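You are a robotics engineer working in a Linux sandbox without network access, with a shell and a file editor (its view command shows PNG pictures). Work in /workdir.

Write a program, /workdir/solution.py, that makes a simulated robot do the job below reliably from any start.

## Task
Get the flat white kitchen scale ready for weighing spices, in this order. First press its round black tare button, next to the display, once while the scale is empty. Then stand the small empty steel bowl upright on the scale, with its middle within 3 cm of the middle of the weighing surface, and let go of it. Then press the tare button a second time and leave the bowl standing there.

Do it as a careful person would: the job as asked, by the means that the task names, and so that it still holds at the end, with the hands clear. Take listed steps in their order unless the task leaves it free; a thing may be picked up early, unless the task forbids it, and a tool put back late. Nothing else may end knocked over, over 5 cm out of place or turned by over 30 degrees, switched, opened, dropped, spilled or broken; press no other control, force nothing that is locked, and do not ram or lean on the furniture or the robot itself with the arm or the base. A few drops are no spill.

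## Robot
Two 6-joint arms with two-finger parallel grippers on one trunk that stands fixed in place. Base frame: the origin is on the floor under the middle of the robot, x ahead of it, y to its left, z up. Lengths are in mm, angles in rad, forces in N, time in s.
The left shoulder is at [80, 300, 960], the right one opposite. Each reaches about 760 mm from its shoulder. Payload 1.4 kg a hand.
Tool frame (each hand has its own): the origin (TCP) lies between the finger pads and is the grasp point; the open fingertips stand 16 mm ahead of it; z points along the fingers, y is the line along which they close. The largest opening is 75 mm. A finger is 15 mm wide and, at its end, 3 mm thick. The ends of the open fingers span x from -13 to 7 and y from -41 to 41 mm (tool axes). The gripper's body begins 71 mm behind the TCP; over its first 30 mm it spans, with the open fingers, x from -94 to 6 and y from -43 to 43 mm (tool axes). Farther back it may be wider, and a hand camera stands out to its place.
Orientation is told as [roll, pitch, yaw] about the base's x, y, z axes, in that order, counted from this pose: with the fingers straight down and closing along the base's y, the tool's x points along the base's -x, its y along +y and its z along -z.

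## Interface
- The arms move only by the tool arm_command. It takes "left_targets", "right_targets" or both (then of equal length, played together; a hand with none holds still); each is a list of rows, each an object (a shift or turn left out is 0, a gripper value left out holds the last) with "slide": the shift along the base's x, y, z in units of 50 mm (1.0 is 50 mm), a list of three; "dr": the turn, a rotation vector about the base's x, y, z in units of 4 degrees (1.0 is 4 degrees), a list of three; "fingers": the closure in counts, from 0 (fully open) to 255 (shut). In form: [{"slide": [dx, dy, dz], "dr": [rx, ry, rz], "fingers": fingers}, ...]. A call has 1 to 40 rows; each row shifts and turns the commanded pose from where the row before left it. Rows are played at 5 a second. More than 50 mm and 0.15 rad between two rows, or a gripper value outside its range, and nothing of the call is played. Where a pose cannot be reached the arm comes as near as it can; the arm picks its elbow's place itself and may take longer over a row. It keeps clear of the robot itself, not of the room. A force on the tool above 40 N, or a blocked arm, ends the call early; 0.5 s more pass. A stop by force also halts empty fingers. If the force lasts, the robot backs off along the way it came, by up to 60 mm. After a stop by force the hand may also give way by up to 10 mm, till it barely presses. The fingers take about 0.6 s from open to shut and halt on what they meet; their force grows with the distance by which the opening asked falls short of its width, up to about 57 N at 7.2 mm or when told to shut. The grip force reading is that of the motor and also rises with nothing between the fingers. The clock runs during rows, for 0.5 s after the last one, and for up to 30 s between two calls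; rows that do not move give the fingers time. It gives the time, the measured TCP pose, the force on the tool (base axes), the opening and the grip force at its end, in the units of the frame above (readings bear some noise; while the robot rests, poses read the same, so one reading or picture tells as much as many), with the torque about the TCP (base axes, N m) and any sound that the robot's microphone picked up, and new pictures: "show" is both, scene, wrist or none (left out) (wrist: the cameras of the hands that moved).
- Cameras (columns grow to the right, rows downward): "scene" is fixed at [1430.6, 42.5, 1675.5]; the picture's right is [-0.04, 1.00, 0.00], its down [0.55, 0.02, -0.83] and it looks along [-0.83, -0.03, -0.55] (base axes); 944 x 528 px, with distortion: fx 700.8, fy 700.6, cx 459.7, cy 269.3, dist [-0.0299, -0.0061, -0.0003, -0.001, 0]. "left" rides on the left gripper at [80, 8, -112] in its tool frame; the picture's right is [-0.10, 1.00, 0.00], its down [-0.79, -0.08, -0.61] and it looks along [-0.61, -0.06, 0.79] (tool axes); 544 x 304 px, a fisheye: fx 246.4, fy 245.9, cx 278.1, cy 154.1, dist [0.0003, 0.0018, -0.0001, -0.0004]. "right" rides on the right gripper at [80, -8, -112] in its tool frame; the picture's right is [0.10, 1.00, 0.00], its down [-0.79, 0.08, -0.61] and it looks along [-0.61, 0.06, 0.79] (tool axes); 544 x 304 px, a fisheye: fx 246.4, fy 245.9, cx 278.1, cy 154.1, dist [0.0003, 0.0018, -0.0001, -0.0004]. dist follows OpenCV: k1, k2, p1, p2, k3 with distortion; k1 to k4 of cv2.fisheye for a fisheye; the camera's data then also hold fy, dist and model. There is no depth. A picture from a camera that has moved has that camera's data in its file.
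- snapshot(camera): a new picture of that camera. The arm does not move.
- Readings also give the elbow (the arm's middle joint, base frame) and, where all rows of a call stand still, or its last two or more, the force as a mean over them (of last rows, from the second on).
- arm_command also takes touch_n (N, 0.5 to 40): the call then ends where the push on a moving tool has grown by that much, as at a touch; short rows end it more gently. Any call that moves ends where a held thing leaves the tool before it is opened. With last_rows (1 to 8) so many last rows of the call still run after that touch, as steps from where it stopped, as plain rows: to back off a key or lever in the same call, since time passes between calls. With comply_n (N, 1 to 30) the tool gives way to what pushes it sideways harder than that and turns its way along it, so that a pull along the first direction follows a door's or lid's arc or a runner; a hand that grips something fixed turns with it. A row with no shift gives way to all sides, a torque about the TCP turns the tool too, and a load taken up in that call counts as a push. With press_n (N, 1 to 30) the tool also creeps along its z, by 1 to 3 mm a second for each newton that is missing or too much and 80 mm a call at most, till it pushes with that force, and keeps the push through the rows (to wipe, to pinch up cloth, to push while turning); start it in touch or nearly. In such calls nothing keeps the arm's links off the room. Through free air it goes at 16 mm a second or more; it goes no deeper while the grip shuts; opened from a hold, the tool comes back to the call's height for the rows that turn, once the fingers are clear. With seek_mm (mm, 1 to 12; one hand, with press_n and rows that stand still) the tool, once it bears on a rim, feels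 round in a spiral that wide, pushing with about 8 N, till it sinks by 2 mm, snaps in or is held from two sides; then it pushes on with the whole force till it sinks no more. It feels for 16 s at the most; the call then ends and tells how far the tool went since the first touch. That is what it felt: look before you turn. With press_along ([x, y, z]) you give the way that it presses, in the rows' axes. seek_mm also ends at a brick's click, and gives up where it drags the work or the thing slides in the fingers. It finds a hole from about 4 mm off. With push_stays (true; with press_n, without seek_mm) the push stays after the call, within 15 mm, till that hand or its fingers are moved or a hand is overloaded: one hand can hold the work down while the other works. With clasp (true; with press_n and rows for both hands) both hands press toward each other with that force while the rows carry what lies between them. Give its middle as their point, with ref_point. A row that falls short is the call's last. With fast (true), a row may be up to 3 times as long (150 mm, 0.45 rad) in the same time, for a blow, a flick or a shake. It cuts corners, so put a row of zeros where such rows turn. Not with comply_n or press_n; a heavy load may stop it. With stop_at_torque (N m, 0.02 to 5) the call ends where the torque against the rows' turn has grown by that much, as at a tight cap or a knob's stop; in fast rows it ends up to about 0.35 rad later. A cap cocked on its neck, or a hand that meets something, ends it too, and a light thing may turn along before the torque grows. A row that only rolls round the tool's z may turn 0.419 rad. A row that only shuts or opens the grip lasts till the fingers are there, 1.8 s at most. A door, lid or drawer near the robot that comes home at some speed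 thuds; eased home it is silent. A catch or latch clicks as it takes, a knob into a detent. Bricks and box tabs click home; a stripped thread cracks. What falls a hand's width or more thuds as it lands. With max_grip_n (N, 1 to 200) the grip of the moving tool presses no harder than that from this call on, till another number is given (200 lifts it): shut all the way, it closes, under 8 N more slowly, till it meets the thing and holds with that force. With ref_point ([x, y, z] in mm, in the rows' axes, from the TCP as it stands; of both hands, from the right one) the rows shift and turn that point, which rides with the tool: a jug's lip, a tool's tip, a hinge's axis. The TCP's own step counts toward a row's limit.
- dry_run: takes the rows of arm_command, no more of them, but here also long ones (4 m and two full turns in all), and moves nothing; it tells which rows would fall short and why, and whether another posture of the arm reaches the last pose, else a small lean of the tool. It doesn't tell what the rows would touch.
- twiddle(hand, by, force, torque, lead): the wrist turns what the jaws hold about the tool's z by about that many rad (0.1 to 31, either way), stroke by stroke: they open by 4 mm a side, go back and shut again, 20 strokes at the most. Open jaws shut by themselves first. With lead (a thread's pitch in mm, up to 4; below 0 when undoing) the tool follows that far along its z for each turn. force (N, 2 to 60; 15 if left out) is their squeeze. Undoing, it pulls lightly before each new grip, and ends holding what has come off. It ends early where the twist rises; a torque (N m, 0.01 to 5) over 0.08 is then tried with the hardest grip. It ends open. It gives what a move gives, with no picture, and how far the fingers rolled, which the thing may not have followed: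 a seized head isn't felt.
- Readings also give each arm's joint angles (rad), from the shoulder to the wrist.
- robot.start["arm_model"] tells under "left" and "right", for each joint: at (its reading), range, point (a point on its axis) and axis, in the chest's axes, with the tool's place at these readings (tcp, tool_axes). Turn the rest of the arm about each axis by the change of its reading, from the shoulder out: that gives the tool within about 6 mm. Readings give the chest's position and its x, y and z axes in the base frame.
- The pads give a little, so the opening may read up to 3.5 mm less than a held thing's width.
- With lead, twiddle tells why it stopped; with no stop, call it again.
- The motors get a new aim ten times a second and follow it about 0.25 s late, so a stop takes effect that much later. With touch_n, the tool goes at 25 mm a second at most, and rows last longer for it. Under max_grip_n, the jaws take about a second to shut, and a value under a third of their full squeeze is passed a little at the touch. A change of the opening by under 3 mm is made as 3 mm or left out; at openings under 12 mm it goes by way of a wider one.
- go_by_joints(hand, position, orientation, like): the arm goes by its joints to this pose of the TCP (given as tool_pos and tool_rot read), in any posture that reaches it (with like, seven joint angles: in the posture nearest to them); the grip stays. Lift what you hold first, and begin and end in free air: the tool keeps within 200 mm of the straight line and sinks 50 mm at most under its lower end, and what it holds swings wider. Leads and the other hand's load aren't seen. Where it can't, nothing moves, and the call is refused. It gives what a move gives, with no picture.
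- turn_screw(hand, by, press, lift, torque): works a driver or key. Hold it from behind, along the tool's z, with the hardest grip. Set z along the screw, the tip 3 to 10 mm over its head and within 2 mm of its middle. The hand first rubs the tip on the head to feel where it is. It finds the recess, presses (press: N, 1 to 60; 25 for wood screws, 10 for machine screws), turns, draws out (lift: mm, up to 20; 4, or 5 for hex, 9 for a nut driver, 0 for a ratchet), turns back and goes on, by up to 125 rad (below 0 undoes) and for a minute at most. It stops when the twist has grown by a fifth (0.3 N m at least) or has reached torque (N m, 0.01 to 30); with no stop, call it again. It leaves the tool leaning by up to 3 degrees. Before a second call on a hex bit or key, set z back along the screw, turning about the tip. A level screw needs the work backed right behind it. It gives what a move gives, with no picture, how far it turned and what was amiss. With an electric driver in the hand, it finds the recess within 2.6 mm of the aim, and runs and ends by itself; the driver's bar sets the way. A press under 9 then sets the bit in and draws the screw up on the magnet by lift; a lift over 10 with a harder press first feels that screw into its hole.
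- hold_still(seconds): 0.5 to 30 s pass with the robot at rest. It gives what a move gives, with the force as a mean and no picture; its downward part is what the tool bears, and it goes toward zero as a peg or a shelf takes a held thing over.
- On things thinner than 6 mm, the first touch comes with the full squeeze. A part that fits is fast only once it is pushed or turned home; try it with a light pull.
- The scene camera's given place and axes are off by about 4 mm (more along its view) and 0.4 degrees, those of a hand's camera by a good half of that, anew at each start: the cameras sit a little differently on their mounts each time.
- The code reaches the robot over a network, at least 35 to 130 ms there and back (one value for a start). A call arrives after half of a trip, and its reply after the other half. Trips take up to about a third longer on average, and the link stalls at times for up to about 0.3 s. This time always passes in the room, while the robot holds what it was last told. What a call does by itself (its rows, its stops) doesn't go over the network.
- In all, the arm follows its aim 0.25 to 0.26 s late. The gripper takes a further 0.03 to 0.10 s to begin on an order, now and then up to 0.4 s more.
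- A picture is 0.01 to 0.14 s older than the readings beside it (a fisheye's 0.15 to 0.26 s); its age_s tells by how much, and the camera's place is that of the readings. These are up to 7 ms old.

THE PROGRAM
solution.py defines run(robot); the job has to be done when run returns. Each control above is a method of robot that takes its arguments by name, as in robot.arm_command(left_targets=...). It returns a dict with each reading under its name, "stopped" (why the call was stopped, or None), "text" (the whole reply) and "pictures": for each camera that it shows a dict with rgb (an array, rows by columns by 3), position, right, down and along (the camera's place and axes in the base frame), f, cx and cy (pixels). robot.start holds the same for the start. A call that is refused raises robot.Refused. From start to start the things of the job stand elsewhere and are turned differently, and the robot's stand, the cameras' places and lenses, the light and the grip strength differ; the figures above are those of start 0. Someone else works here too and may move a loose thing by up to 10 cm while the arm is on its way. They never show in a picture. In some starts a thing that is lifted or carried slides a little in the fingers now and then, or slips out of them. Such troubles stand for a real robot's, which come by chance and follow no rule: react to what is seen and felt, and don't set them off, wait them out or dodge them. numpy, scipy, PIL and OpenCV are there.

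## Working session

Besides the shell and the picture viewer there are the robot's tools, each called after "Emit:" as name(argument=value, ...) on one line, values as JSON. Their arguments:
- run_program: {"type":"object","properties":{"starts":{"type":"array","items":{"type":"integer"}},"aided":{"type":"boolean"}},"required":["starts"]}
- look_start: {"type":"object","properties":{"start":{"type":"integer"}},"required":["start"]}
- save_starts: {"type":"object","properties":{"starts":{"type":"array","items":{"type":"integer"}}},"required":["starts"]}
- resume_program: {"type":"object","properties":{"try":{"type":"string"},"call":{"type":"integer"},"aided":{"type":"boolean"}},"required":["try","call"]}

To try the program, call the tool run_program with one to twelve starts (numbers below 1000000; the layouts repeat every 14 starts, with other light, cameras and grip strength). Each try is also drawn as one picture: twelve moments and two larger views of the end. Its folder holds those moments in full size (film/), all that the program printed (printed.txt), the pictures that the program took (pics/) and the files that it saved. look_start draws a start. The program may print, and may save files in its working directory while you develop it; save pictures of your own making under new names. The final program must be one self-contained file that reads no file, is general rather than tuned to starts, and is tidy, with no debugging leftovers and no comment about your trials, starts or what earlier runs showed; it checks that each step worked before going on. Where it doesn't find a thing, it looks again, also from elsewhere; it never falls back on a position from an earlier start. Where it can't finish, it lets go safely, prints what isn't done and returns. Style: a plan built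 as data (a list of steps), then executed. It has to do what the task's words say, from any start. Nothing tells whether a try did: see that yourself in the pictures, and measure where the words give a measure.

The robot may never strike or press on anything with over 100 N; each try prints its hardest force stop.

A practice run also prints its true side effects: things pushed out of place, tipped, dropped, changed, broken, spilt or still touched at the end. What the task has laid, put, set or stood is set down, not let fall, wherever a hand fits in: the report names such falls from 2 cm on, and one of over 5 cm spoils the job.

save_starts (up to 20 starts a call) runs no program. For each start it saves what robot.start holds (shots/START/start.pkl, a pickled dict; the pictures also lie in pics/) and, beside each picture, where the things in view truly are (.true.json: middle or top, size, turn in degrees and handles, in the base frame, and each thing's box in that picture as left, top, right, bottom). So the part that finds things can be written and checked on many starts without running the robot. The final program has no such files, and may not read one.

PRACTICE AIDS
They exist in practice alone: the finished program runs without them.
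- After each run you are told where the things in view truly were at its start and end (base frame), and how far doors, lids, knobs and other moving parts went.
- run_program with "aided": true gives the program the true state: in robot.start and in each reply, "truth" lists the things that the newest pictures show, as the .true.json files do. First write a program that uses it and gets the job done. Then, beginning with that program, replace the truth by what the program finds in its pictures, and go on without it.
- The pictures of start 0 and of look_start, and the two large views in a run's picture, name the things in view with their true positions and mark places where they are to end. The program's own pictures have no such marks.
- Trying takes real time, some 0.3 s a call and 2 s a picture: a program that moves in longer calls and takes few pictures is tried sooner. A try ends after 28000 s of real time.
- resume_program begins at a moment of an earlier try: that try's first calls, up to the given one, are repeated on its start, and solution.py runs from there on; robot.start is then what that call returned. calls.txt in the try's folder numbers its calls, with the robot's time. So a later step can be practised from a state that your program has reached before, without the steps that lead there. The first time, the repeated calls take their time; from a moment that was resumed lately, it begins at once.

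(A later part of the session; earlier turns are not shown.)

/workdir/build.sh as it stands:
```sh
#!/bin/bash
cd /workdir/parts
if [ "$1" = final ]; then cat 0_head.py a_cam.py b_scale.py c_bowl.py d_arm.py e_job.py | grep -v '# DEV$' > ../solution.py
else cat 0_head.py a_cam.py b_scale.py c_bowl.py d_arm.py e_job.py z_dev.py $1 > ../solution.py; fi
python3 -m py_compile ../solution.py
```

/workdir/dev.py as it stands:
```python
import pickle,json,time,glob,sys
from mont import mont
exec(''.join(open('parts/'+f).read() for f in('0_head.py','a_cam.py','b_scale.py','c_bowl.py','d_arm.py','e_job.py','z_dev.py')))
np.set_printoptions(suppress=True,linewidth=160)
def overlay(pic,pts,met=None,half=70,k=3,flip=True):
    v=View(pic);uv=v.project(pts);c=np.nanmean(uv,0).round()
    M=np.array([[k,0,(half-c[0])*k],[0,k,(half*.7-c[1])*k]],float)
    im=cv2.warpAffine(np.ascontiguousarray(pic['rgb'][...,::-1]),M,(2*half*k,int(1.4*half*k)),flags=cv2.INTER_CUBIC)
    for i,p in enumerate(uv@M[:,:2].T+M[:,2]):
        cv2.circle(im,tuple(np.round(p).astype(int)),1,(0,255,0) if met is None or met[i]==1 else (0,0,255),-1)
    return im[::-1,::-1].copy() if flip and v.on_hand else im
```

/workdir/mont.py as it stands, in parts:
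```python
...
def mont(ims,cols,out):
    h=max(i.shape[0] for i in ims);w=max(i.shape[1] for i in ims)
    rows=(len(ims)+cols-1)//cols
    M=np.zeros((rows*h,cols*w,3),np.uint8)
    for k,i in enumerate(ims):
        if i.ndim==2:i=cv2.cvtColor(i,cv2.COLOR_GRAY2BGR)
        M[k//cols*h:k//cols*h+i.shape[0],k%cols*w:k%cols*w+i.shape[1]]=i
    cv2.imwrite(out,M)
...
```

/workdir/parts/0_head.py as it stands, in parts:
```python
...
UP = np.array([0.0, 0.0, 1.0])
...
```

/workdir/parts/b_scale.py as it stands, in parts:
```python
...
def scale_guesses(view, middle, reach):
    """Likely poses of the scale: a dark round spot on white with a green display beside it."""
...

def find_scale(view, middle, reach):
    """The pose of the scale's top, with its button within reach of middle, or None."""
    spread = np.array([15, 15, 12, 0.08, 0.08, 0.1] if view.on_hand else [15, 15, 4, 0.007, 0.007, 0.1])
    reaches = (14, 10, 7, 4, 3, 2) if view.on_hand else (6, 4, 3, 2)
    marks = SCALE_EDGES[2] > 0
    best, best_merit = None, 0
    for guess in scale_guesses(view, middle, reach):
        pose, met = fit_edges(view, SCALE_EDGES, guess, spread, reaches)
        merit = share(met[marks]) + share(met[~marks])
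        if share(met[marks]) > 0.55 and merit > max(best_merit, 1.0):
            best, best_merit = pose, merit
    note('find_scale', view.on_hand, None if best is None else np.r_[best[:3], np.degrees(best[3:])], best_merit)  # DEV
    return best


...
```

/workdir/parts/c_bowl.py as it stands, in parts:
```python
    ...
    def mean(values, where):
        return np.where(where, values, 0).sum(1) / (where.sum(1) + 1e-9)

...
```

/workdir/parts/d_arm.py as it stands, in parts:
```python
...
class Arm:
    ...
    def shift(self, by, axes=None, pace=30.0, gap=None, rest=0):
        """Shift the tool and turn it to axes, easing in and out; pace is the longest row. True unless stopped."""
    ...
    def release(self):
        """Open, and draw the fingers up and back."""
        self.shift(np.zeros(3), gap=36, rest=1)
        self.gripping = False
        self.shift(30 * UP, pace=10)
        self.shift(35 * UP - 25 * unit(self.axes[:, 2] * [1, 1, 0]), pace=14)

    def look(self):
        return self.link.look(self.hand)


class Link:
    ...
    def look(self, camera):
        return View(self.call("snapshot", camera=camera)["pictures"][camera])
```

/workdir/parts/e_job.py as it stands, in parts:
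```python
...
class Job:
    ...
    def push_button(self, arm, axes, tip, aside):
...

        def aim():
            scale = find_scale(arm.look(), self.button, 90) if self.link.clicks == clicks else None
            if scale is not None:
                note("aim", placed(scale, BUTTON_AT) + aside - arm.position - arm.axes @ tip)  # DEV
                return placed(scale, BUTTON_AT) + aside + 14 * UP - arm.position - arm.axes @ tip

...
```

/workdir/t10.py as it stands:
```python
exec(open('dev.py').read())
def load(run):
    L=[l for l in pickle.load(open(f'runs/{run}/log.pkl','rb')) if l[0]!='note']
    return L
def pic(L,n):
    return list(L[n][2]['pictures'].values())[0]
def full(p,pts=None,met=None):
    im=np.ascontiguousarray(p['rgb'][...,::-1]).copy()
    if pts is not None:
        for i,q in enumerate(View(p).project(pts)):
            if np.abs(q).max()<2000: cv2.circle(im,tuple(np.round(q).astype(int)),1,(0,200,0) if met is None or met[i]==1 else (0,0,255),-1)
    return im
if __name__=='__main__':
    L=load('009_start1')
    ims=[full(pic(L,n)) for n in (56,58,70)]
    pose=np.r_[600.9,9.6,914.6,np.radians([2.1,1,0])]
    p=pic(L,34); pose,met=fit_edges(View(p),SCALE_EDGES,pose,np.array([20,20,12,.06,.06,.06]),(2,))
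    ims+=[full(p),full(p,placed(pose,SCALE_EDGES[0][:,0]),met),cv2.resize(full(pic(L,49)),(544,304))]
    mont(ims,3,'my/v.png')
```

View /workdir/my/v.png

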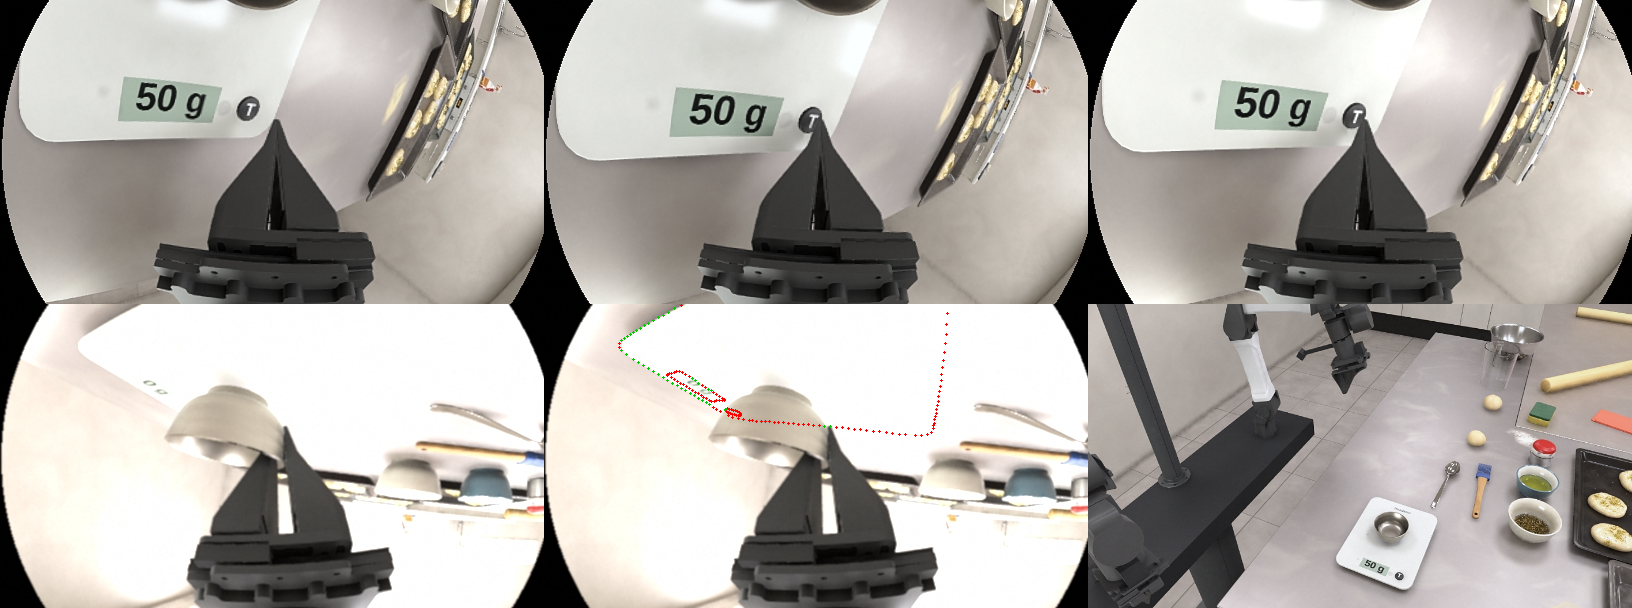

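```bash
cd /workdir; cat > t11.py <<'EOF'
from t10 import *
L=load('009_start1')
ims=[full(L[0][2]['pictures'][c]) for c in('left','right')]+[full(pic(L,n)) for n in (7,20,22,24,28,34,51)]
mont(ims,3,'my/v.png')
for i in ims: print(np.round([i.mean(),np.median(i),(i.min(2)>250).mean()*100],1))
rows=[]
for s in range(80):
    st=pickle.load(open(f'shots/{s}/start.pkl','rb'))
    rows.append([s]+[np.median(st['pictures'][c]['rgb']) for c in('left','right','scene')]+[(st['pictures'][c]['rgb'].min(2)>250).mean()*100 for c in('left','right','scene')])
print(np.array(rows).round(0).astype(int).T)
EOF
python3 t11.py
```

```text
[154.  150.    9.7]
[125.1 133.    0.4]
[153.9 167.    1.2]
[194.1 228.   30.9]
[190.9 226.   23.9]
[202.1 253.   46.4]
[187.4 222.   22. ]
[207.6 254.   46.9]
[149.7 163.    0.2]
[[  0   1   2   3   4   5   6   7   8   9  10  11  12  13  14  15  16  17  18  19  20  21  22  23  24  25  26  27  28  29  30  31  32  33  34  35  36  37  38
   39  40  41  42  43  44  45  46  47  48  49  50  51  52  53  54  55  56  57  58  59  60  61  62  63  64  65  66  67  68  69  70  71  72  73  74  75  76  77
   78  79]
 [104 150 145 113 137 103 132 121 151 119 114  99 115 104 127 113 136 130 108 101 118 118 158  87 141 107 105 131 156 106 112 105 105 105 117 145 166 118 105
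   86  98 108 105 122 115 110 129 112 140 106 165 107 114  83  89 105 108  99 116  92 119 114 101  95 129 119 115 100 102 110 103 115 107 102 106 119 103  97
  144 100]
 [110 133 145 132 142  93 144 128 137 152 108 106 141 106 135 139 140 148 144 110 133 175 139  98 133 138 134 149 141 138 118 132 134 101 133 146 137 123 127
  124 126 123 130 128 158 121 127 132 149 117 131 119 124 112 141 122 114 121 146 122 125 108 113 116 123 132 124 114 126 132  99 149 134 129 120 126 123 147
  132 124]
 [188 164 153 143 159 157 157 148 156 158 150 144 160 149 180 166 167 145 164 168 162 151 132 134 171 143 168 172 156 155 140 139 157 131 150 166 166 180 151
  121 153 155 166 164 174 162 164 152 148 157 181 150 148 130 130 148 157 154 167 149 160 174 146 160 153 163 146 121 156 173 137 169 144 132 141 149 143 175
  142 154]
 [  0  10   2   1   4   0   2   0   0   1   0   0   0   0   0   0   3   3   0   0   0   0   0   0   2   0   0   0   7   0   0   0   0   0   0   3   2   0   0
    0   0   0   0   0   0   0   1   1   3   0   0   0   0   0   0   0   0   0   0   0   1   1   0   0   0   1   0   1   0   0   0   0   0   0   1   1   0   0
    0   0]
 [  0   0   1   0   0   0   0   0   0   0   0   0   0   0   0   0   1   0   0   0   0   6   0   0   0   0   0   0   0   0   0   0   0   0   0   0   0   0   0
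    1   0   0   0   0   1   0   0   1   0   0   0   0   0   0   0   0   0   0   1   0   0   0   0   0   0   0   0   0   0   0   0   1   1   0   0   0   0   0
    0   0]
 [  2   2   0   0   0   0   0   0   1   2   0   0   2   0   2   1   0   0   3   0   2   0   0   0   2   0   0   1   0   1   0   0   2   0   0   5   0   1   0
    0   0   0   0   2   8   0   0   0   0   0   2   0   1   0   0   0   4   0   2   0   0   0   0   3   0   0   0   0   0   1   0   0   0   0   0   0   0   4
    0   0]]
```

View /workdir/my/v.png

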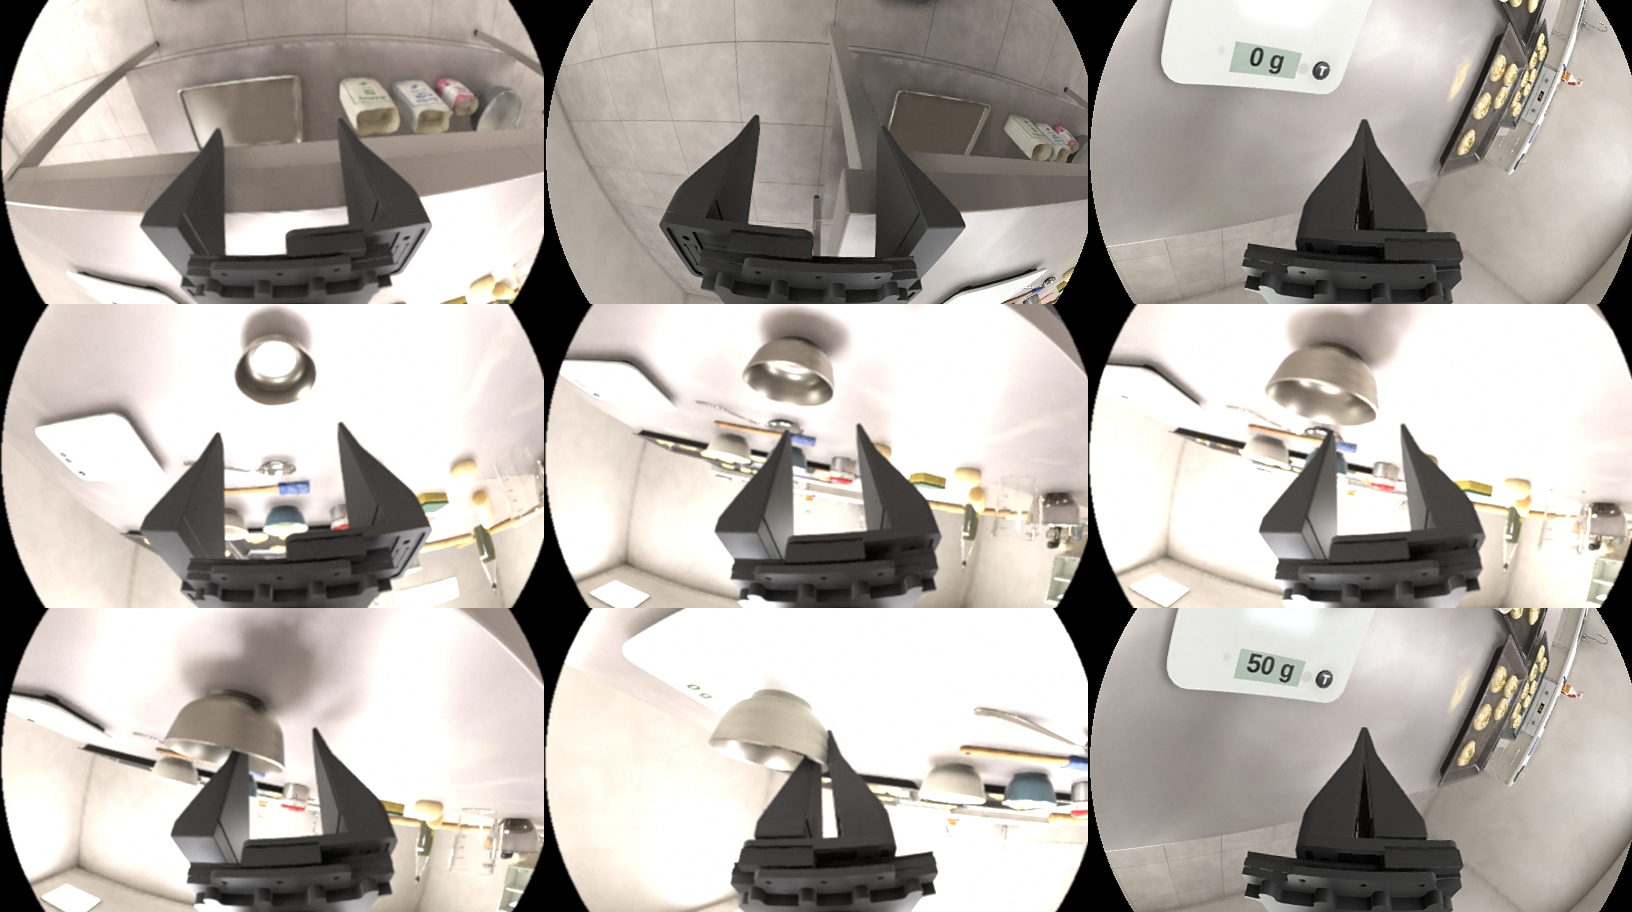

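```bash
cd /workdir; python3 - <<'EOF'
p='parts/b_scale.py'
s=open(p).read()
s=s.replace('''def find_scale(view, middle, reach):
    """The pose of the scale's top, with its button within reach of middle, or None."""''','''def find_scale(view, middle, reach, *expected):
    """The pose of the scale's top, with its button within reach of middle or as expected, or None."""''')
s=s.replace("for guess in scale_guesses(view, middle, reach):","for guess in [*expected, *scale_guesses(view, middle, reach)]:")
open(p,'w').write(s)
p='parts/e_job.py'
s=open(p).read()
s=s.replace('''        def aim():
            scale = find_scale(arm.look(), self.button, 90) if self.link.clicks == clicks else None
            if scale is not None:
''','''        seen = []

        def aim():
            scale = find_scale(arm.look(), self.button, 90, *seen[-1:]) if self.link.clicks == clicks else None
            if scale is not None:
                seen.append(scale)
''')
open(p,'w').write(s)
p='parts/d_arm.py'
s=open(p).read()
s=s.replace('''        """Open, and draw the fingers up and back."""
        self.shift(np.zeros(3), gap=36, rest=1)
        self.gripping = False
        self.shift(30 * UP, pace=10)
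''','''        """Ease the push, open, and draw the fingers up and back."""
        self.shift(6 * UP)
        self.shift(np.zeros(3), gap=36, rest=1)
        self.gripping = False
        self.shift(24 * UP, pace=10)
''')
open(p,'w').write(s)
EOF
./build.sh
```

```text
(no output)
```

Emit:
run_program(starts=[21,44,35,8,3,5], aided=true)

```text
start 21: the program ran to its end; ended at 102 s after 68 calls; force stops 0; side effects: none; picture: runs/010_start21/film.png
truly, at the start (base frame, mm): kitchen scale tare button middle [655.0, -176.0, 919.0], slid to -0.0 (shut 0.0, open 2.0); small steel bowl middle [534.0, 253.0, 918.0], turned -1.0 degrees; kitchen scale pan top [600.0, -72.0, 918.0], turned 0.0 degrees; kitchen scale middle [600.0, -90.0, 909.0], turned 0.0 degrees; spoon middle [665.0, 150.0, 909.0], turned 86.0 degrees; small dough ball middle [698.0, 379.0, 914.0]
truly, at the end (base frame, mm): kitchen scale tare button middle [655.0, -176.0, 919.0], slid to -0.0 (shut 0.0, open 2.0); small steel bowl middle [604.0, -76.0, 936.0], turned -35.0 degrees; kitchen scale pan top [600.0, -72.0, 918.0], turned 0.0 degrees; small dough ball middle [698.0, 379.0, 914.0]; kitchen scale middle [600.0, -90.0, 909.0], turned 0.0 degrees; spoon middle [665.0, 150.0, 909.0], turned 86.0 degrees
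truly, parts that move: kitchen scale tare button slides from 0 (shut) to 2 (open) mm: -0 at the start, -0 to 1.3 on the way, -0 at the end; dial turns from 0 (shut) to 355 (open) degrees: 0 at the start, 0 to 0 on the way, 0 at the end
Done: the bowl stands on the tared scale.

start 44: the program ran to its end; ended at 118 s after 84 calls; force stops 0; side effects: none; picture: runs/010_start44/film.png
truly, at the start (base frame, mm): kitchen scale tare button middle [655.0, -126.0, 919.0], slid to -0.0 (shut 0.0, open 2.0); small steel bowl middle [495.0, 159.0, 918.0], turned 126.0 degrees; kitchen scale pan top [600.0, -22.0, 918.0], turned 0.0 degrees; spoon middle [665.0, 200.0, 909.0], turned 86.0 degrees; kitchen scale middle [600.0, -40.0, 909.0], turned 0.0 degrees; small dough ball middle [698.0, 429.0, 914.0]
truly, at the end (base frame, mm): kitchen scale tare button middle [648.0, -131.0, 919.0], slid to -0.0 (shut 0.0, open 2.0); small steel bowl middle [606.0, -33.0, 936.0], turned 108.0 degrees; kitchen scale pan top [600.0, -24.0, 918.0], turned -4.0 degrees; spoon middle [665.0, 200.0, 909.0], turned 86.0 degrees; small dough ball middle [698.0, 429.0, 914.0]
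truly, parts that move: kitchen scale tare button slides from 0 (shut) to 2 (open) mm: -0 at the start, -0 to 1.6 on the way, -0 at the end; dial turns from 0 (shut) to 355 (open) degrees: 0 at the start, 0 to 0 on the way, 0 at the end
Done: the bowl stands on the tared scale.

start 35: the program ran to its end; ended at 66 s after 31 calls; force stops 0; side effects: none; picture: runs/010_start35/film.png
truly, at the start (base frame, mm): kitchen scale tare button middle [655.0, -176.0, 919.0], slid to -0.0 (shut 0.0, open 2.0); small steel bowl middle [534.0, 253.0, 918.0], turned -1.0 degrees; kitchen scale pan top [600.0, -72.0, 918.0], turned 0.0 degrees; kitchen scale middle [600.0, -90.0, 909.0], turned 0.0 degrees; spoon middle [665.0, 150.0, 909.0], turned 86.0 degrees; small dough ball middle [698.0, 379.0, 914.0]
truly, at the end (base frame, mm): kitchen scale tare button middle [655.0, -176.0, 919.0], slid to -0.0 (shut 0.0, open 2.0); small steel bowl middle [534.0, 253.0, 918.0], turned -1.0 degrees; kitchen scale pan top [600.0, -72.0, 918.0], turned 0.0 degrees; small dough ball middle [698.0, 379.0, 914.0]; kitchen scale middle [600.0, -90.0, 909.0], turned 0.0 degrees; spoon middle [665.0, 150.0, 909.0], turned 86.0 degrees
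truly, parts that move: kitchen scale tare button slides from 0 (shut) to 2 (open) mm: -0 at the start, -0 to -0 on the way, -0 at the end; dial turns from 0 (shut) to 355 (open) degrees: 0 at the start, 0 to 0 on the way, 0 at the end
Stopped: the tare button was not found. Not done: press tare with the scale empty; stand the bowl in the middle of the pan; press tare with the bowl on the scale; see that the bowl still stands there; take the hands away.

start 8: the program ran to its end; ended at 32 s after 21 calls; force stops 0; side effects: none; picture: runs/010_start8/film.png
truly, at the start (base frame, mm): kitchen scale tare button middle [605.0, -176.0, 919.0], slid to -0.0 (shut 0.0, open 2.0); small steel bowl middle [414.0, 81.0, 918.0], turned -16.0 degrees; kitchen scale pan top [550.0, -72.0, 918.0], turned 0.0 degrees; spoon middle [615.0, 150.0, 909.0], turned 86.0 degrees; small dough ball middle [648.0, 379.0, 914.0]; pastry brush middle [705.0, 170.0, 906.0], turned 94.0 degrees
truly, at the end (base frame, mm): small steel bowl middle [414.0, 81.0, 918.0], turned -16.0 degrees; kitchen scale pan top [550.0, -72.0, 918.0], turned 0.0 degrees; small dough ball middle [648.0, 379.0, 914.0]; spoon middle [615.0, 150.0, 909.0], turned 86.0 degrees; kitchen scale middle [550.0, -90.0, 909.0], turned 0.0 degrees; large dough ball middle [660.0, 609.0, 916.0]
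truly, parts that move: kitchen scale tare button slides from 0 (shut) to 2 (open) mm: -0 at the start, -0 to -0 on the way, -0 at the end; dial turns from 0 (shut) to 355 (open) degrees: 0 at the start, 0 to 0 on the way, 0 at the end
Stopped: the scale was not found. Not done: find the scale; press tare with the scale empty; stand the bowl in the middle of the pan; press tare with the bowl on the scale; see that the bowl still stands there; take the hands away.

start 3: the program ran to its end; ended at 165 s after 123 calls; force stops 0; side effects: none; picture: runs/010_start3/film.png
truly, at the start (base frame, mm): kitchen scale tare button middle [655.0, -76.0, 919.0], slid to -0.0 (shut 0.0, open 2.0); small steel bowl middle [412.0, 208.0, 918.0], turned -94.0 degrees; kitchen scale pan top [600.0, 28.0, 918.0], turned 0.0 degrees; spoon middle [665.0, 250.0, 909.0], turned 86.0 degrees; kitchen scale middle [600.0, 10.0, 909.0], turned 0.0 degrees; small dough ball middle [698.0, 479.0, 914.0]
truly, at the end (base frame, mm): kitchen scale tare button middle [654.0, -77.0, 919.0], slid to -0.0 (shut 0.0, open 2.0); small steel bowl middle [601.0, 21.0, 936.0], turned -95.0 degrees; kitchen scale pan top [599.0, 27.0, 918.0], turned 0.0 degrees; spoon middle [665.0, 250.0, 909.0], turned 86.0 degrees; small dough ball middle [698.0, 479.0, 914.0]
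truly, parts that move: kitchen scale tare button slides from 0 (shut) to 2 (open) mm: -0 at the start, -0 to 1.6 on the way, -0 at the end
Done: the bowl stands on the tared scale.

start 5: the program ran to its end; ended at 103 s after 75 calls; force stops 0; side effects: none; picture: runs/010_start5/film.png
truly, at the start (base frame, mm): kitchen scale tare button middle [655.0, -176.0, 919.0], slid to -0.0 (shut 0.0, open 2.0); small steel bowl middle [507.0, 151.0, 918.0], turned -146.0 degrees; kitchen scale pan top [600.0, -72.0, 918.0], turned 0.0 degrees; kitchen scale middle [600.0, -90.0, 909.0], turned 0.0 degrees; spoon middle [665.0, 150.0, 909.0], turned 86.0 degrees; small dough ball middle [698.0, 379.0, 914.0]
truly, at the end (base frame, mm): kitchen scale tare button middle [655.0, -176.0, 919.0], slid to -0.0 (shut 0.0, open 2.0); small steel bowl middle [610.0, -70.0, 936.0], turned -155.0 degrees; kitchen scale pan top [600.0, -72.0, 918.0], turned 0.0 degrees; small dough ball middle [698.0, 379.0, 914.0]; kitchen scale middle [600.0, -90.0, 909.0], turned 0.0 degrees; spoon middle [665.0, 150.0, 909.0], turned 86.0 degrees
truly, parts that move: kitchen scale tare button slides from 0 (shut) to 2 (open) mm: -0 at the start, -0 to 2 on the way, -0 at the end; dial turns from 0 (shut) to 355 (open) degrees: 0 at the start, 0 to 0 on the way, 0 at the end
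Done: the bowl stands on the tared scale.
```

```bash
cd /workdir; cut -c1-190 runs/010_start44/dev.txt | grep -v 'look right' | sed -n '8,130p'
```

```text
   STEP press tare with the scale empty
6 13.4 r [322.6 237.9 -21.1] -> [626.8, -133.7, 1025.4] gap 0.0  
   find_scale True None 0
8 17.4 r [-316.8 -236.3   14.6] -> [319.6, -369.7, 1037.2] gap 0.0  
9 look scene truth [495.0, 159.0, 918.0] 0 
   find_scale False [604.2 -35.3 919.7   0.   -0.3   0.1] 1.86
10 21.4 r [309.4 239.5 -16.9] -> [621.8, -131.4, 1021.8] gap 0.0  
   find_scale True [609.9 -44.7 900.8  -1.4   2.8  -1.6] 1.69
   display 28.5
   find_scale True [609.7 -44.9 901.6  -0.7   2.5  -1.6] 1.62
   aim [  31.5   -3.8 -104. ]
13 24.5 r [ 31.5  -3.8 -49.5] -> [655.1, -130.0, 975.2] gap 0.0  
   find_scale True [614.5 -43.2 902.4  -1.5   3.4  -2.1] 1.85
   aim [  1.8  -4.  -56.3]
15 26.5 r [  1.8  -4.  -23.3] -> [657.1, -135.2, 955.3] gap 0.0  
   find_scale True [615.2 -42.2 900.1  -2.5   3.3  -2. ] 1.95
   aim [  0.7   2.5 -37.1]
17 28.2 r [  0.7   2.5 -12.7] -> [657.9, -134.9, 938.4] gap 0.0  
   find_scale True [616.2 -41.2 900.8  -2.1   3.5  -1.9] 1.92
   aim [  1.3   3.2 -20.1]
19 29.6 r [ 1.3  3.2 -6.1] -> [661.7, -132.3, 936.5] gap 0.0  
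   find_scale True [615.  -38.6 901.   -2.4   3.2  -1.7] 1.92
   aim [ -3.7   3.4 -17.6]
21 31.0 r [-3.7  3.4 -3.6] -> [657.5, -128.7, 930.0] gap 0.0  
   find_scale True [615.  -38.6 900.9  -2.4   3.2  -1.6] 1.85
   aim [  0.9  -0.1 -10.9]
23 33.0 r [  0.9  -0.1 -12.9] -> [658.2, -129.0, 921.9] gap 0.0  
24 33.8 r [ 0.  0. -4.] -> [658.9, -128.4, 920.1] gap 0.0  
25 34.5 r [ 0.  0. -4.] -> [660.6, -128.6, 919.3] gap 0.0  
26 35.3 r [ 0.  0. -4.] -> [661.9, -127.6, 918.5] gap 0.0  ['heard: click']
   depth 12 1
27 36.1 r [ 0.  0. -4.] -> [663.5, -126.9, 917.2] gap 0.0  
28 38.5 r [ 0.  0. 82.] -> [658.1, -129.6, 968.1] gap 0.0  
   find_scale True [611.6 -43.9 904.2  -1.3   3.3  -4.1] 1.77
   display after 29.0 1
   STEP stand the bowl in the middle of the pan
30 40.1 r [-22.5  -6.4  51.9] -> [636.0, -134.3, 1017.3] gap 0.0  
31 44.0 r [-326.  -235.7   22.7] -> [310.3, -369.7, 1051.9] gap 0.0  
32 look scene truth [495.0, 159.0, 918.0] 0 
   find_bowl False None 1.85
33 50.2 r [104.8 479.5 -35.4] -> [414.2, 107.4, 1019.3] gap 74.5  
   find_bowl True [506.4 147.1 925.3  -0.    0.   -0. ] 2.56
35 55.7 r [-104.2 -477.4   20.7] -> [309.9, -366.5, 1037.5] gap 74.5  
36 58.7 l [ 174.  -215.7  -21.6] -> [487.2, 156.8, 1027.2] gap 75.0  
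37 look left truth [495.0, 159.0, 918.0] 0 
   find_bowl True [501.3 149.  940.7   0.   -0.   -0. ] 2.47
38 62.1 l [ -9.8  35.  -28.5] -> [474.8, 189.5, 992.0] gap 42.1  
39 look left truth [495.0, 159.0, 918.0] 0 
   follow_bowl [495.7 155.  948.1] [-5.6  6.   7.4] [ 0.7 -2.2] [70.8 83.3]
40 64.2 l [ 20.   -0.6 -28. ] -> [494.5, 187.6, 969.4] gap 42.1  
41 look left truth [495.0, 159.0, 918.0] 0 
   follow_bowl [496.6 154.8 944.3] [ 0.8 -0.2 -3.8] [ 0.4 -0.7] [62.5 91.7]
42 66.0 l [  1.1   1.1 -17.6] -> [496.1, 189.8, 954.5] gap 42.1  
43 look left truth [495.0, 159.0, 918.0] 0 
   follow_bowl [493.4 155.7 945.9] [-3.1  0.8  1.6] [ 0.3 -3.1] [81.2 97.5]
44 67.7 l [ -3.6  -0.2 -15.6] -> [493.4, 189.8, 938.7] gap 42.1  
45 look left truth [495.0, 159.0, 918.0] 0 
   follow_bowl [492.1 155.4 945.6] [-1.3 -0.3 -0.3] [ 0.2 -3.1] [68.8 95. ]
46 69.4 l [0. 0. 0.] -> [494.5, 189.0, 938.7] gap 4.8  
47 72.0 l [ 0.  0. 52.] -> [491.8, 189.8, 975.8] gap 4.6  
48 74.7 l [ 61.5 -87.3 -10.6] -> [552.0, 105.1, 974.9] gap 4.6  
49 77.5 l [ 61.4 -89.9  -2.2] -> [615.0, 18.1, 969.3] gap 4.6  
50 look left truth [609.0, -4.0, 947.0] 3 
   follow_bowl [605.7 -14.4 976.3] [-0.1 -0.   0.2] [-2.7 -5.2] [70.8 82.5]
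   follow_scale [596.1 -53.5 930.1] [ -8.1 -18.3  12.1] [-1.5 -3.8 -3. ] [74.7 81.8]
51 79.1 l [ -7.7 -21.5   3.2] -> [605.8, -7.0, 976.7] gap 4.6  
52 look left truth [599.0, -28.0, 953.0] 3 
   follow_bowl [596.3 -39.5 983. ] [ 1.  -0.4 -0.9] [-3.9 -4.7] [70.8 87.5]
   follow_scale [596.7 -55.4 930.9] [ 0.5 -1.9 12.9] [-1.7 -4.2 -2.8] [73.9 56.1]
53 80.2 l [ 0.  0. -4.] -> [606.2, -6.6, 966.5] gap 4.6  
54 80.9 l [ 0.  0. -4.] -> [607.5, -7.0, 964.4] gap 4.6  
55 81.7 l [ 0.  0. -4.] -> [608.5, -8.0, 960.5] gap 4.6  
56 82.5 l [ 0.  0. -4.] -> [609.4, -8.5, 960.7] gap 4.6  
57 83.2 l [ 0.  0. -4.] -> [610.2, -9.4, 960.1] gap 4.6  
58 84.0 l [ 0.  0. -4.] -> [612.4, -10.6, 960.4] gap 4.6  
59 84.8 l [0. 0. 6.] -> [612.0, -10.3, 960.7] gap 4.6  
60 86.0 l [0. 0. 0.] -> [609.1, -9.2, 960.8] gap 35.6  
61 87.3 l [ 0.  0. 24.] -> [607.3, -8.8, 984.8] gap 35.6  
62 88.9 l [-20.4  14.4  35. ] -> [590.0, 2.8, 1011.3] gap 35.6  
63 93.3 l [-280.   367.2   28.7] -> [311.0, 372.1, 1044.8] gap 35.6  
64 look scene truth [604.0, -33.0, 936.0] 0 
   find_scale False [601.3 -37.6 919.8   0.1  -0.3  -1.9] 1.89
   find_bowl False [609.3 -28.5 956.8   0.    0.    0. ] 2.6
   offset [ 7.6 -8.9 -0. ]
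   STEP press tare with the bowl on the scale
65 97.6 r [313.1 232.9 -17.5] -> [620.0, -138.0, 1021.3] gap 0.0  
   find_scale True [606.8 -47.2 901.3  -1.2   3.3  -4. ] 1.67
   display 40.5
   find_scale True [606.6 -47.5 900.3  -1.4   2.7  -3.9] 1.52
   aim [  27.1   -1.7 -103.5]
68 100.6 r [ 27.1  -1.7 -49.2] -> [646.1, -136.1, 974.7] gap 0.0  
   find_scale True [610.9 -45.5 902.2  -1.3   3.3  -4.1] 1.78
   aim [  4.7  -1.7 -55.6]
70 102.5 r [  4.7  -1.7 -22.9] -> [654.5, -136.2, 956.9] gap 0.0  
   find_scale True [611.8 -45.1 903.1  -1.    3.4  -4.3] 1.74
   aim [ -3.3  -1.3 -37.7]
72 104.1 r [ -3.3  -1.3 -13. ] -> [651.8, -138.5, 942.7] gap 0.0  
   find_scale True [612.1 -44.5 901.6  -1.9   3.4  -4.1] 1.79
   aim [  0.2   1.7 -23.4]
74 105.8 r [ 0.2  1.7 -9.4] -> [651.3, -138.2, 934.5] gap 0.0  
   find_scale True [612.5 -43.5 903.4  -0.9   3.4  -4.2] 1.71
   aim [  1.1   2.4 -15.1]
76 108.0 r [  1.1   2.4 -17.1] -> [653.3, -135.6, 920.7] gap 0.0  
77 108.7 r [ 0.  0. -4.] -> [655.0, -135.4, 919.9] gap 0.0  
78 109.5 r [ 0.  0. -4.] -> [656.8, -134.9, 918.3] gap 0.0  ['heard: click']
   depth 8 1
79 110.3 r [ 0.  0. -4.] -> [659.2, -134.9, 918.2] gap 0.0  
80 112.6 r [ 0.  0. 78.] -> [652.6, -134.7, 971.3] gap 0.0  
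   find_scale True [612.7 -42.2 902.8  -1.8   3.5  -5.7] 1.79
   display after 29.5 2
   STEP see that the bowl still stands there
82 114.2 r [-21.1  -5.9  48.7] -> [632.6, -141.0, 1009.5] gap 0.0  
83 118.0 r [-322.6 -229.    30.5] -> [313.9, -369.3, 1053.7] gap 0.0  
84 look scene truth [606.0, -33.0, 936.0] 0 
   find_scale False [602.9 -36.6 919.9   0.   -0.3  -3.7] 1.92
   find_bowl False [610.9 -28.7 956.9   0.    0.   -0. ] 2.62
   offset [  7.  -10.1  -0. ]
   STEP take the hands away
```

```bash
cd /workdir; cut -c1-190 runs/010_start35/dev.txt | head -30;  cut -c1-190 runs/010_start8/dev.txt | head -40
```

```text
   STEP find the scale
1 2.6 l [-60.9   0.  135.4] -> [245.0, 301.1, 1015.7] gap 75.0  
2 4.6 l [65.  68.9 24.3] -> [305.8, 369.1, 1042.4] gap 75.0  
3 7.2 r [-61.    0.  135.6] -> [246.1, -299.4, 1016.0] gap 75.0  
4 9.1 r [ 63.9 -70.6  24. ] -> [307.1, -371.2, 1042.6] gap 75.0  
5 look scene truth [534.0, 253.0, 918.0] 0 
   find_scale False [844.6 121.6 918.1  -0.   -0.  -91.1] 1.04
   STEP press tare with the scale empty
6 14.3 l [ 419.  -290.1  -24. ] -> [686.9, 111.0, 1025.2] gap 0.0  ['left hand out of reach, approached as far as the arm can: row 21 (row 21: the arm is stretched; short by 9.0 mm and 0.035
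7 look left truth [534.0, 253.0, 918.0] 0 
   find_scale True None 0
8 20.1 l [-376.9  259.    14.8] -> [312.2, 369.3, 1036.9] gap 0.0  
9 look scene truth [534.0, 253.0, 918.0] 0 
   find_scale False [844.7 121.2 917.7  -0.1  -0.  -91. ] 1.0
10 25.3 l [ 413.  -290.8  -18.3] -> [688.7, 101.9, 1023.7] gap 0.0  ['left hand out of reach, approached as far as the arm can: row 22 (row 22: the arm is stretched; short by 9.0 mm and 0.03
11 look left truth [534.0, 253.0, 918.0] 0 
   find_scale True None 0
12 31.2 l [-378.7  268.1   16.3] -> [311.6, 367.8, 1033.3] gap 0.0  
13 look scene truth [534.0, 253.0, 918.0] 0 
   find_scale False [844.8 121.1 917.7  -0.    0.  -91.3] 1.05
14 36.6 l [ 413.4 -288.8  -14.7] -> [686.7, 105.9, 1025.3] gap 0.0  ['left hand out of reach, approached as far as the arm can: row 22 (row 22: the arm is stretched; short by 16.0 mm and 0.0
15 look left truth [534.0, 253.0, 918.0] 0 
   find_scale True None 0
16 42.5 l [-376.7  264.1   14.7] -> [313.3, 368.5, 1034.4] gap 0.0  
17 look scene truth [534.0, 253.0, 918.0] 0 
   find_scale False None 0
18 45.7 l [ 120.8 -212.4   -6.1] -> [430.4, 157.0, 1031.6] gap 74.8  
19 look left truth [534.0, 253.0, 918.0] 0 
   find_scale True None 0
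20 48.4 l [142.4   5.6 -14.4] -> [569.5, 160.8, 1019.6] gap 74.8  
   STEP find the scale
1 2.0 l [ 3.8 68.3  7.2] -> [309.5, 369.5, 1040.1] gap 74.9  
2 3.9 r [73.5 94.7  5.7] -> [310.6, -370.1, 1040.0] gap 74.9  
3 look scene truth [414.0, 81.0, 918.0] 0 
   find_scale False None 0
4 7.0 l [ 124.6 -213.4  -11.8] -> [435.4, 157.4, 1030.7] gap 74.9  
5 look left truth [414.0, 81.0, 918.0] 0 
   find_scale True None 0
6 9.2 l [137.4   5.2 -13.5] -> [567.2, 160.3, 1017.2] gap 74.9  
7 look left truth [414.0, 81.0, 918.0] 0 
   find_scale True None 0
8 12.3 l [-134.   206.7   11.1] -> [440.1, 366.5, 1022.2] gap 74.9  
9 look left truth [414.0, 81.0, 918.0] 0 
   find_scale True None 0
10 14.5 l [135.4  -2.1  -4.3] -> [572.3, 367.3, 1026.4] gap 74.9  
11 look left truth [414.0, 81.0, 918.0] 0 
   find_scale True None 0
12 17.8 l [-262.3    2.7   13.6] -> [314.3, 369.6, 1034.6] gap 74.9  
13 20.6 r [123.7 213.7 -11.4] -> [434.1, -158.3, 1030.2] gap 74.9  
14 look right truth [414.0, 81.0, 918.0] 0 
   find_scale True None 0
15 22.9 r [138.7  -4.3 -13. ] -> [571.4, -157.4, 1018.6] gap 74.9  
16 look right truth [414.0, 81.0, 918.0] 0 
   find_scale True None 0
17 25.9 r [-138.2 -209.6    9.7] -> [438.8, -369.2, 1024.0] gap 74.9  
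18 look right truth [414.0, 81.0, 918.0] 0 
   find_scale True None 0
19 28.2 r [136.7   4.8  -6.1] -> [570.0, -367.2, 1025.3] gap 74.9  
20 look right truth [414.0, 81.0, 918.0] 0 
   find_scale True None 0
21 31.6 r [-260.    -2.8   14.7] -> [315.7, -367.7, 1033.5] gap 74.9  
```

```bash
cd /workdir; cat > t11.py <<'EOF'
from t10 import *
a,b,c=load('010_start35'),load('010_start8'),load('010_start44')
r=lambda i:cv2.resize(i,(816,456))
ims=[r(full(pic(a,5))),r(full(pic(b,3))),r(full(pic(c,32))),r(full(pic(c,7))),r(full(pic(b,14))),r(full(pic(b,16)))]
mont(ims,2,'my/v.png')
EOF
python3 t11.py
```

```text
(no output)
```

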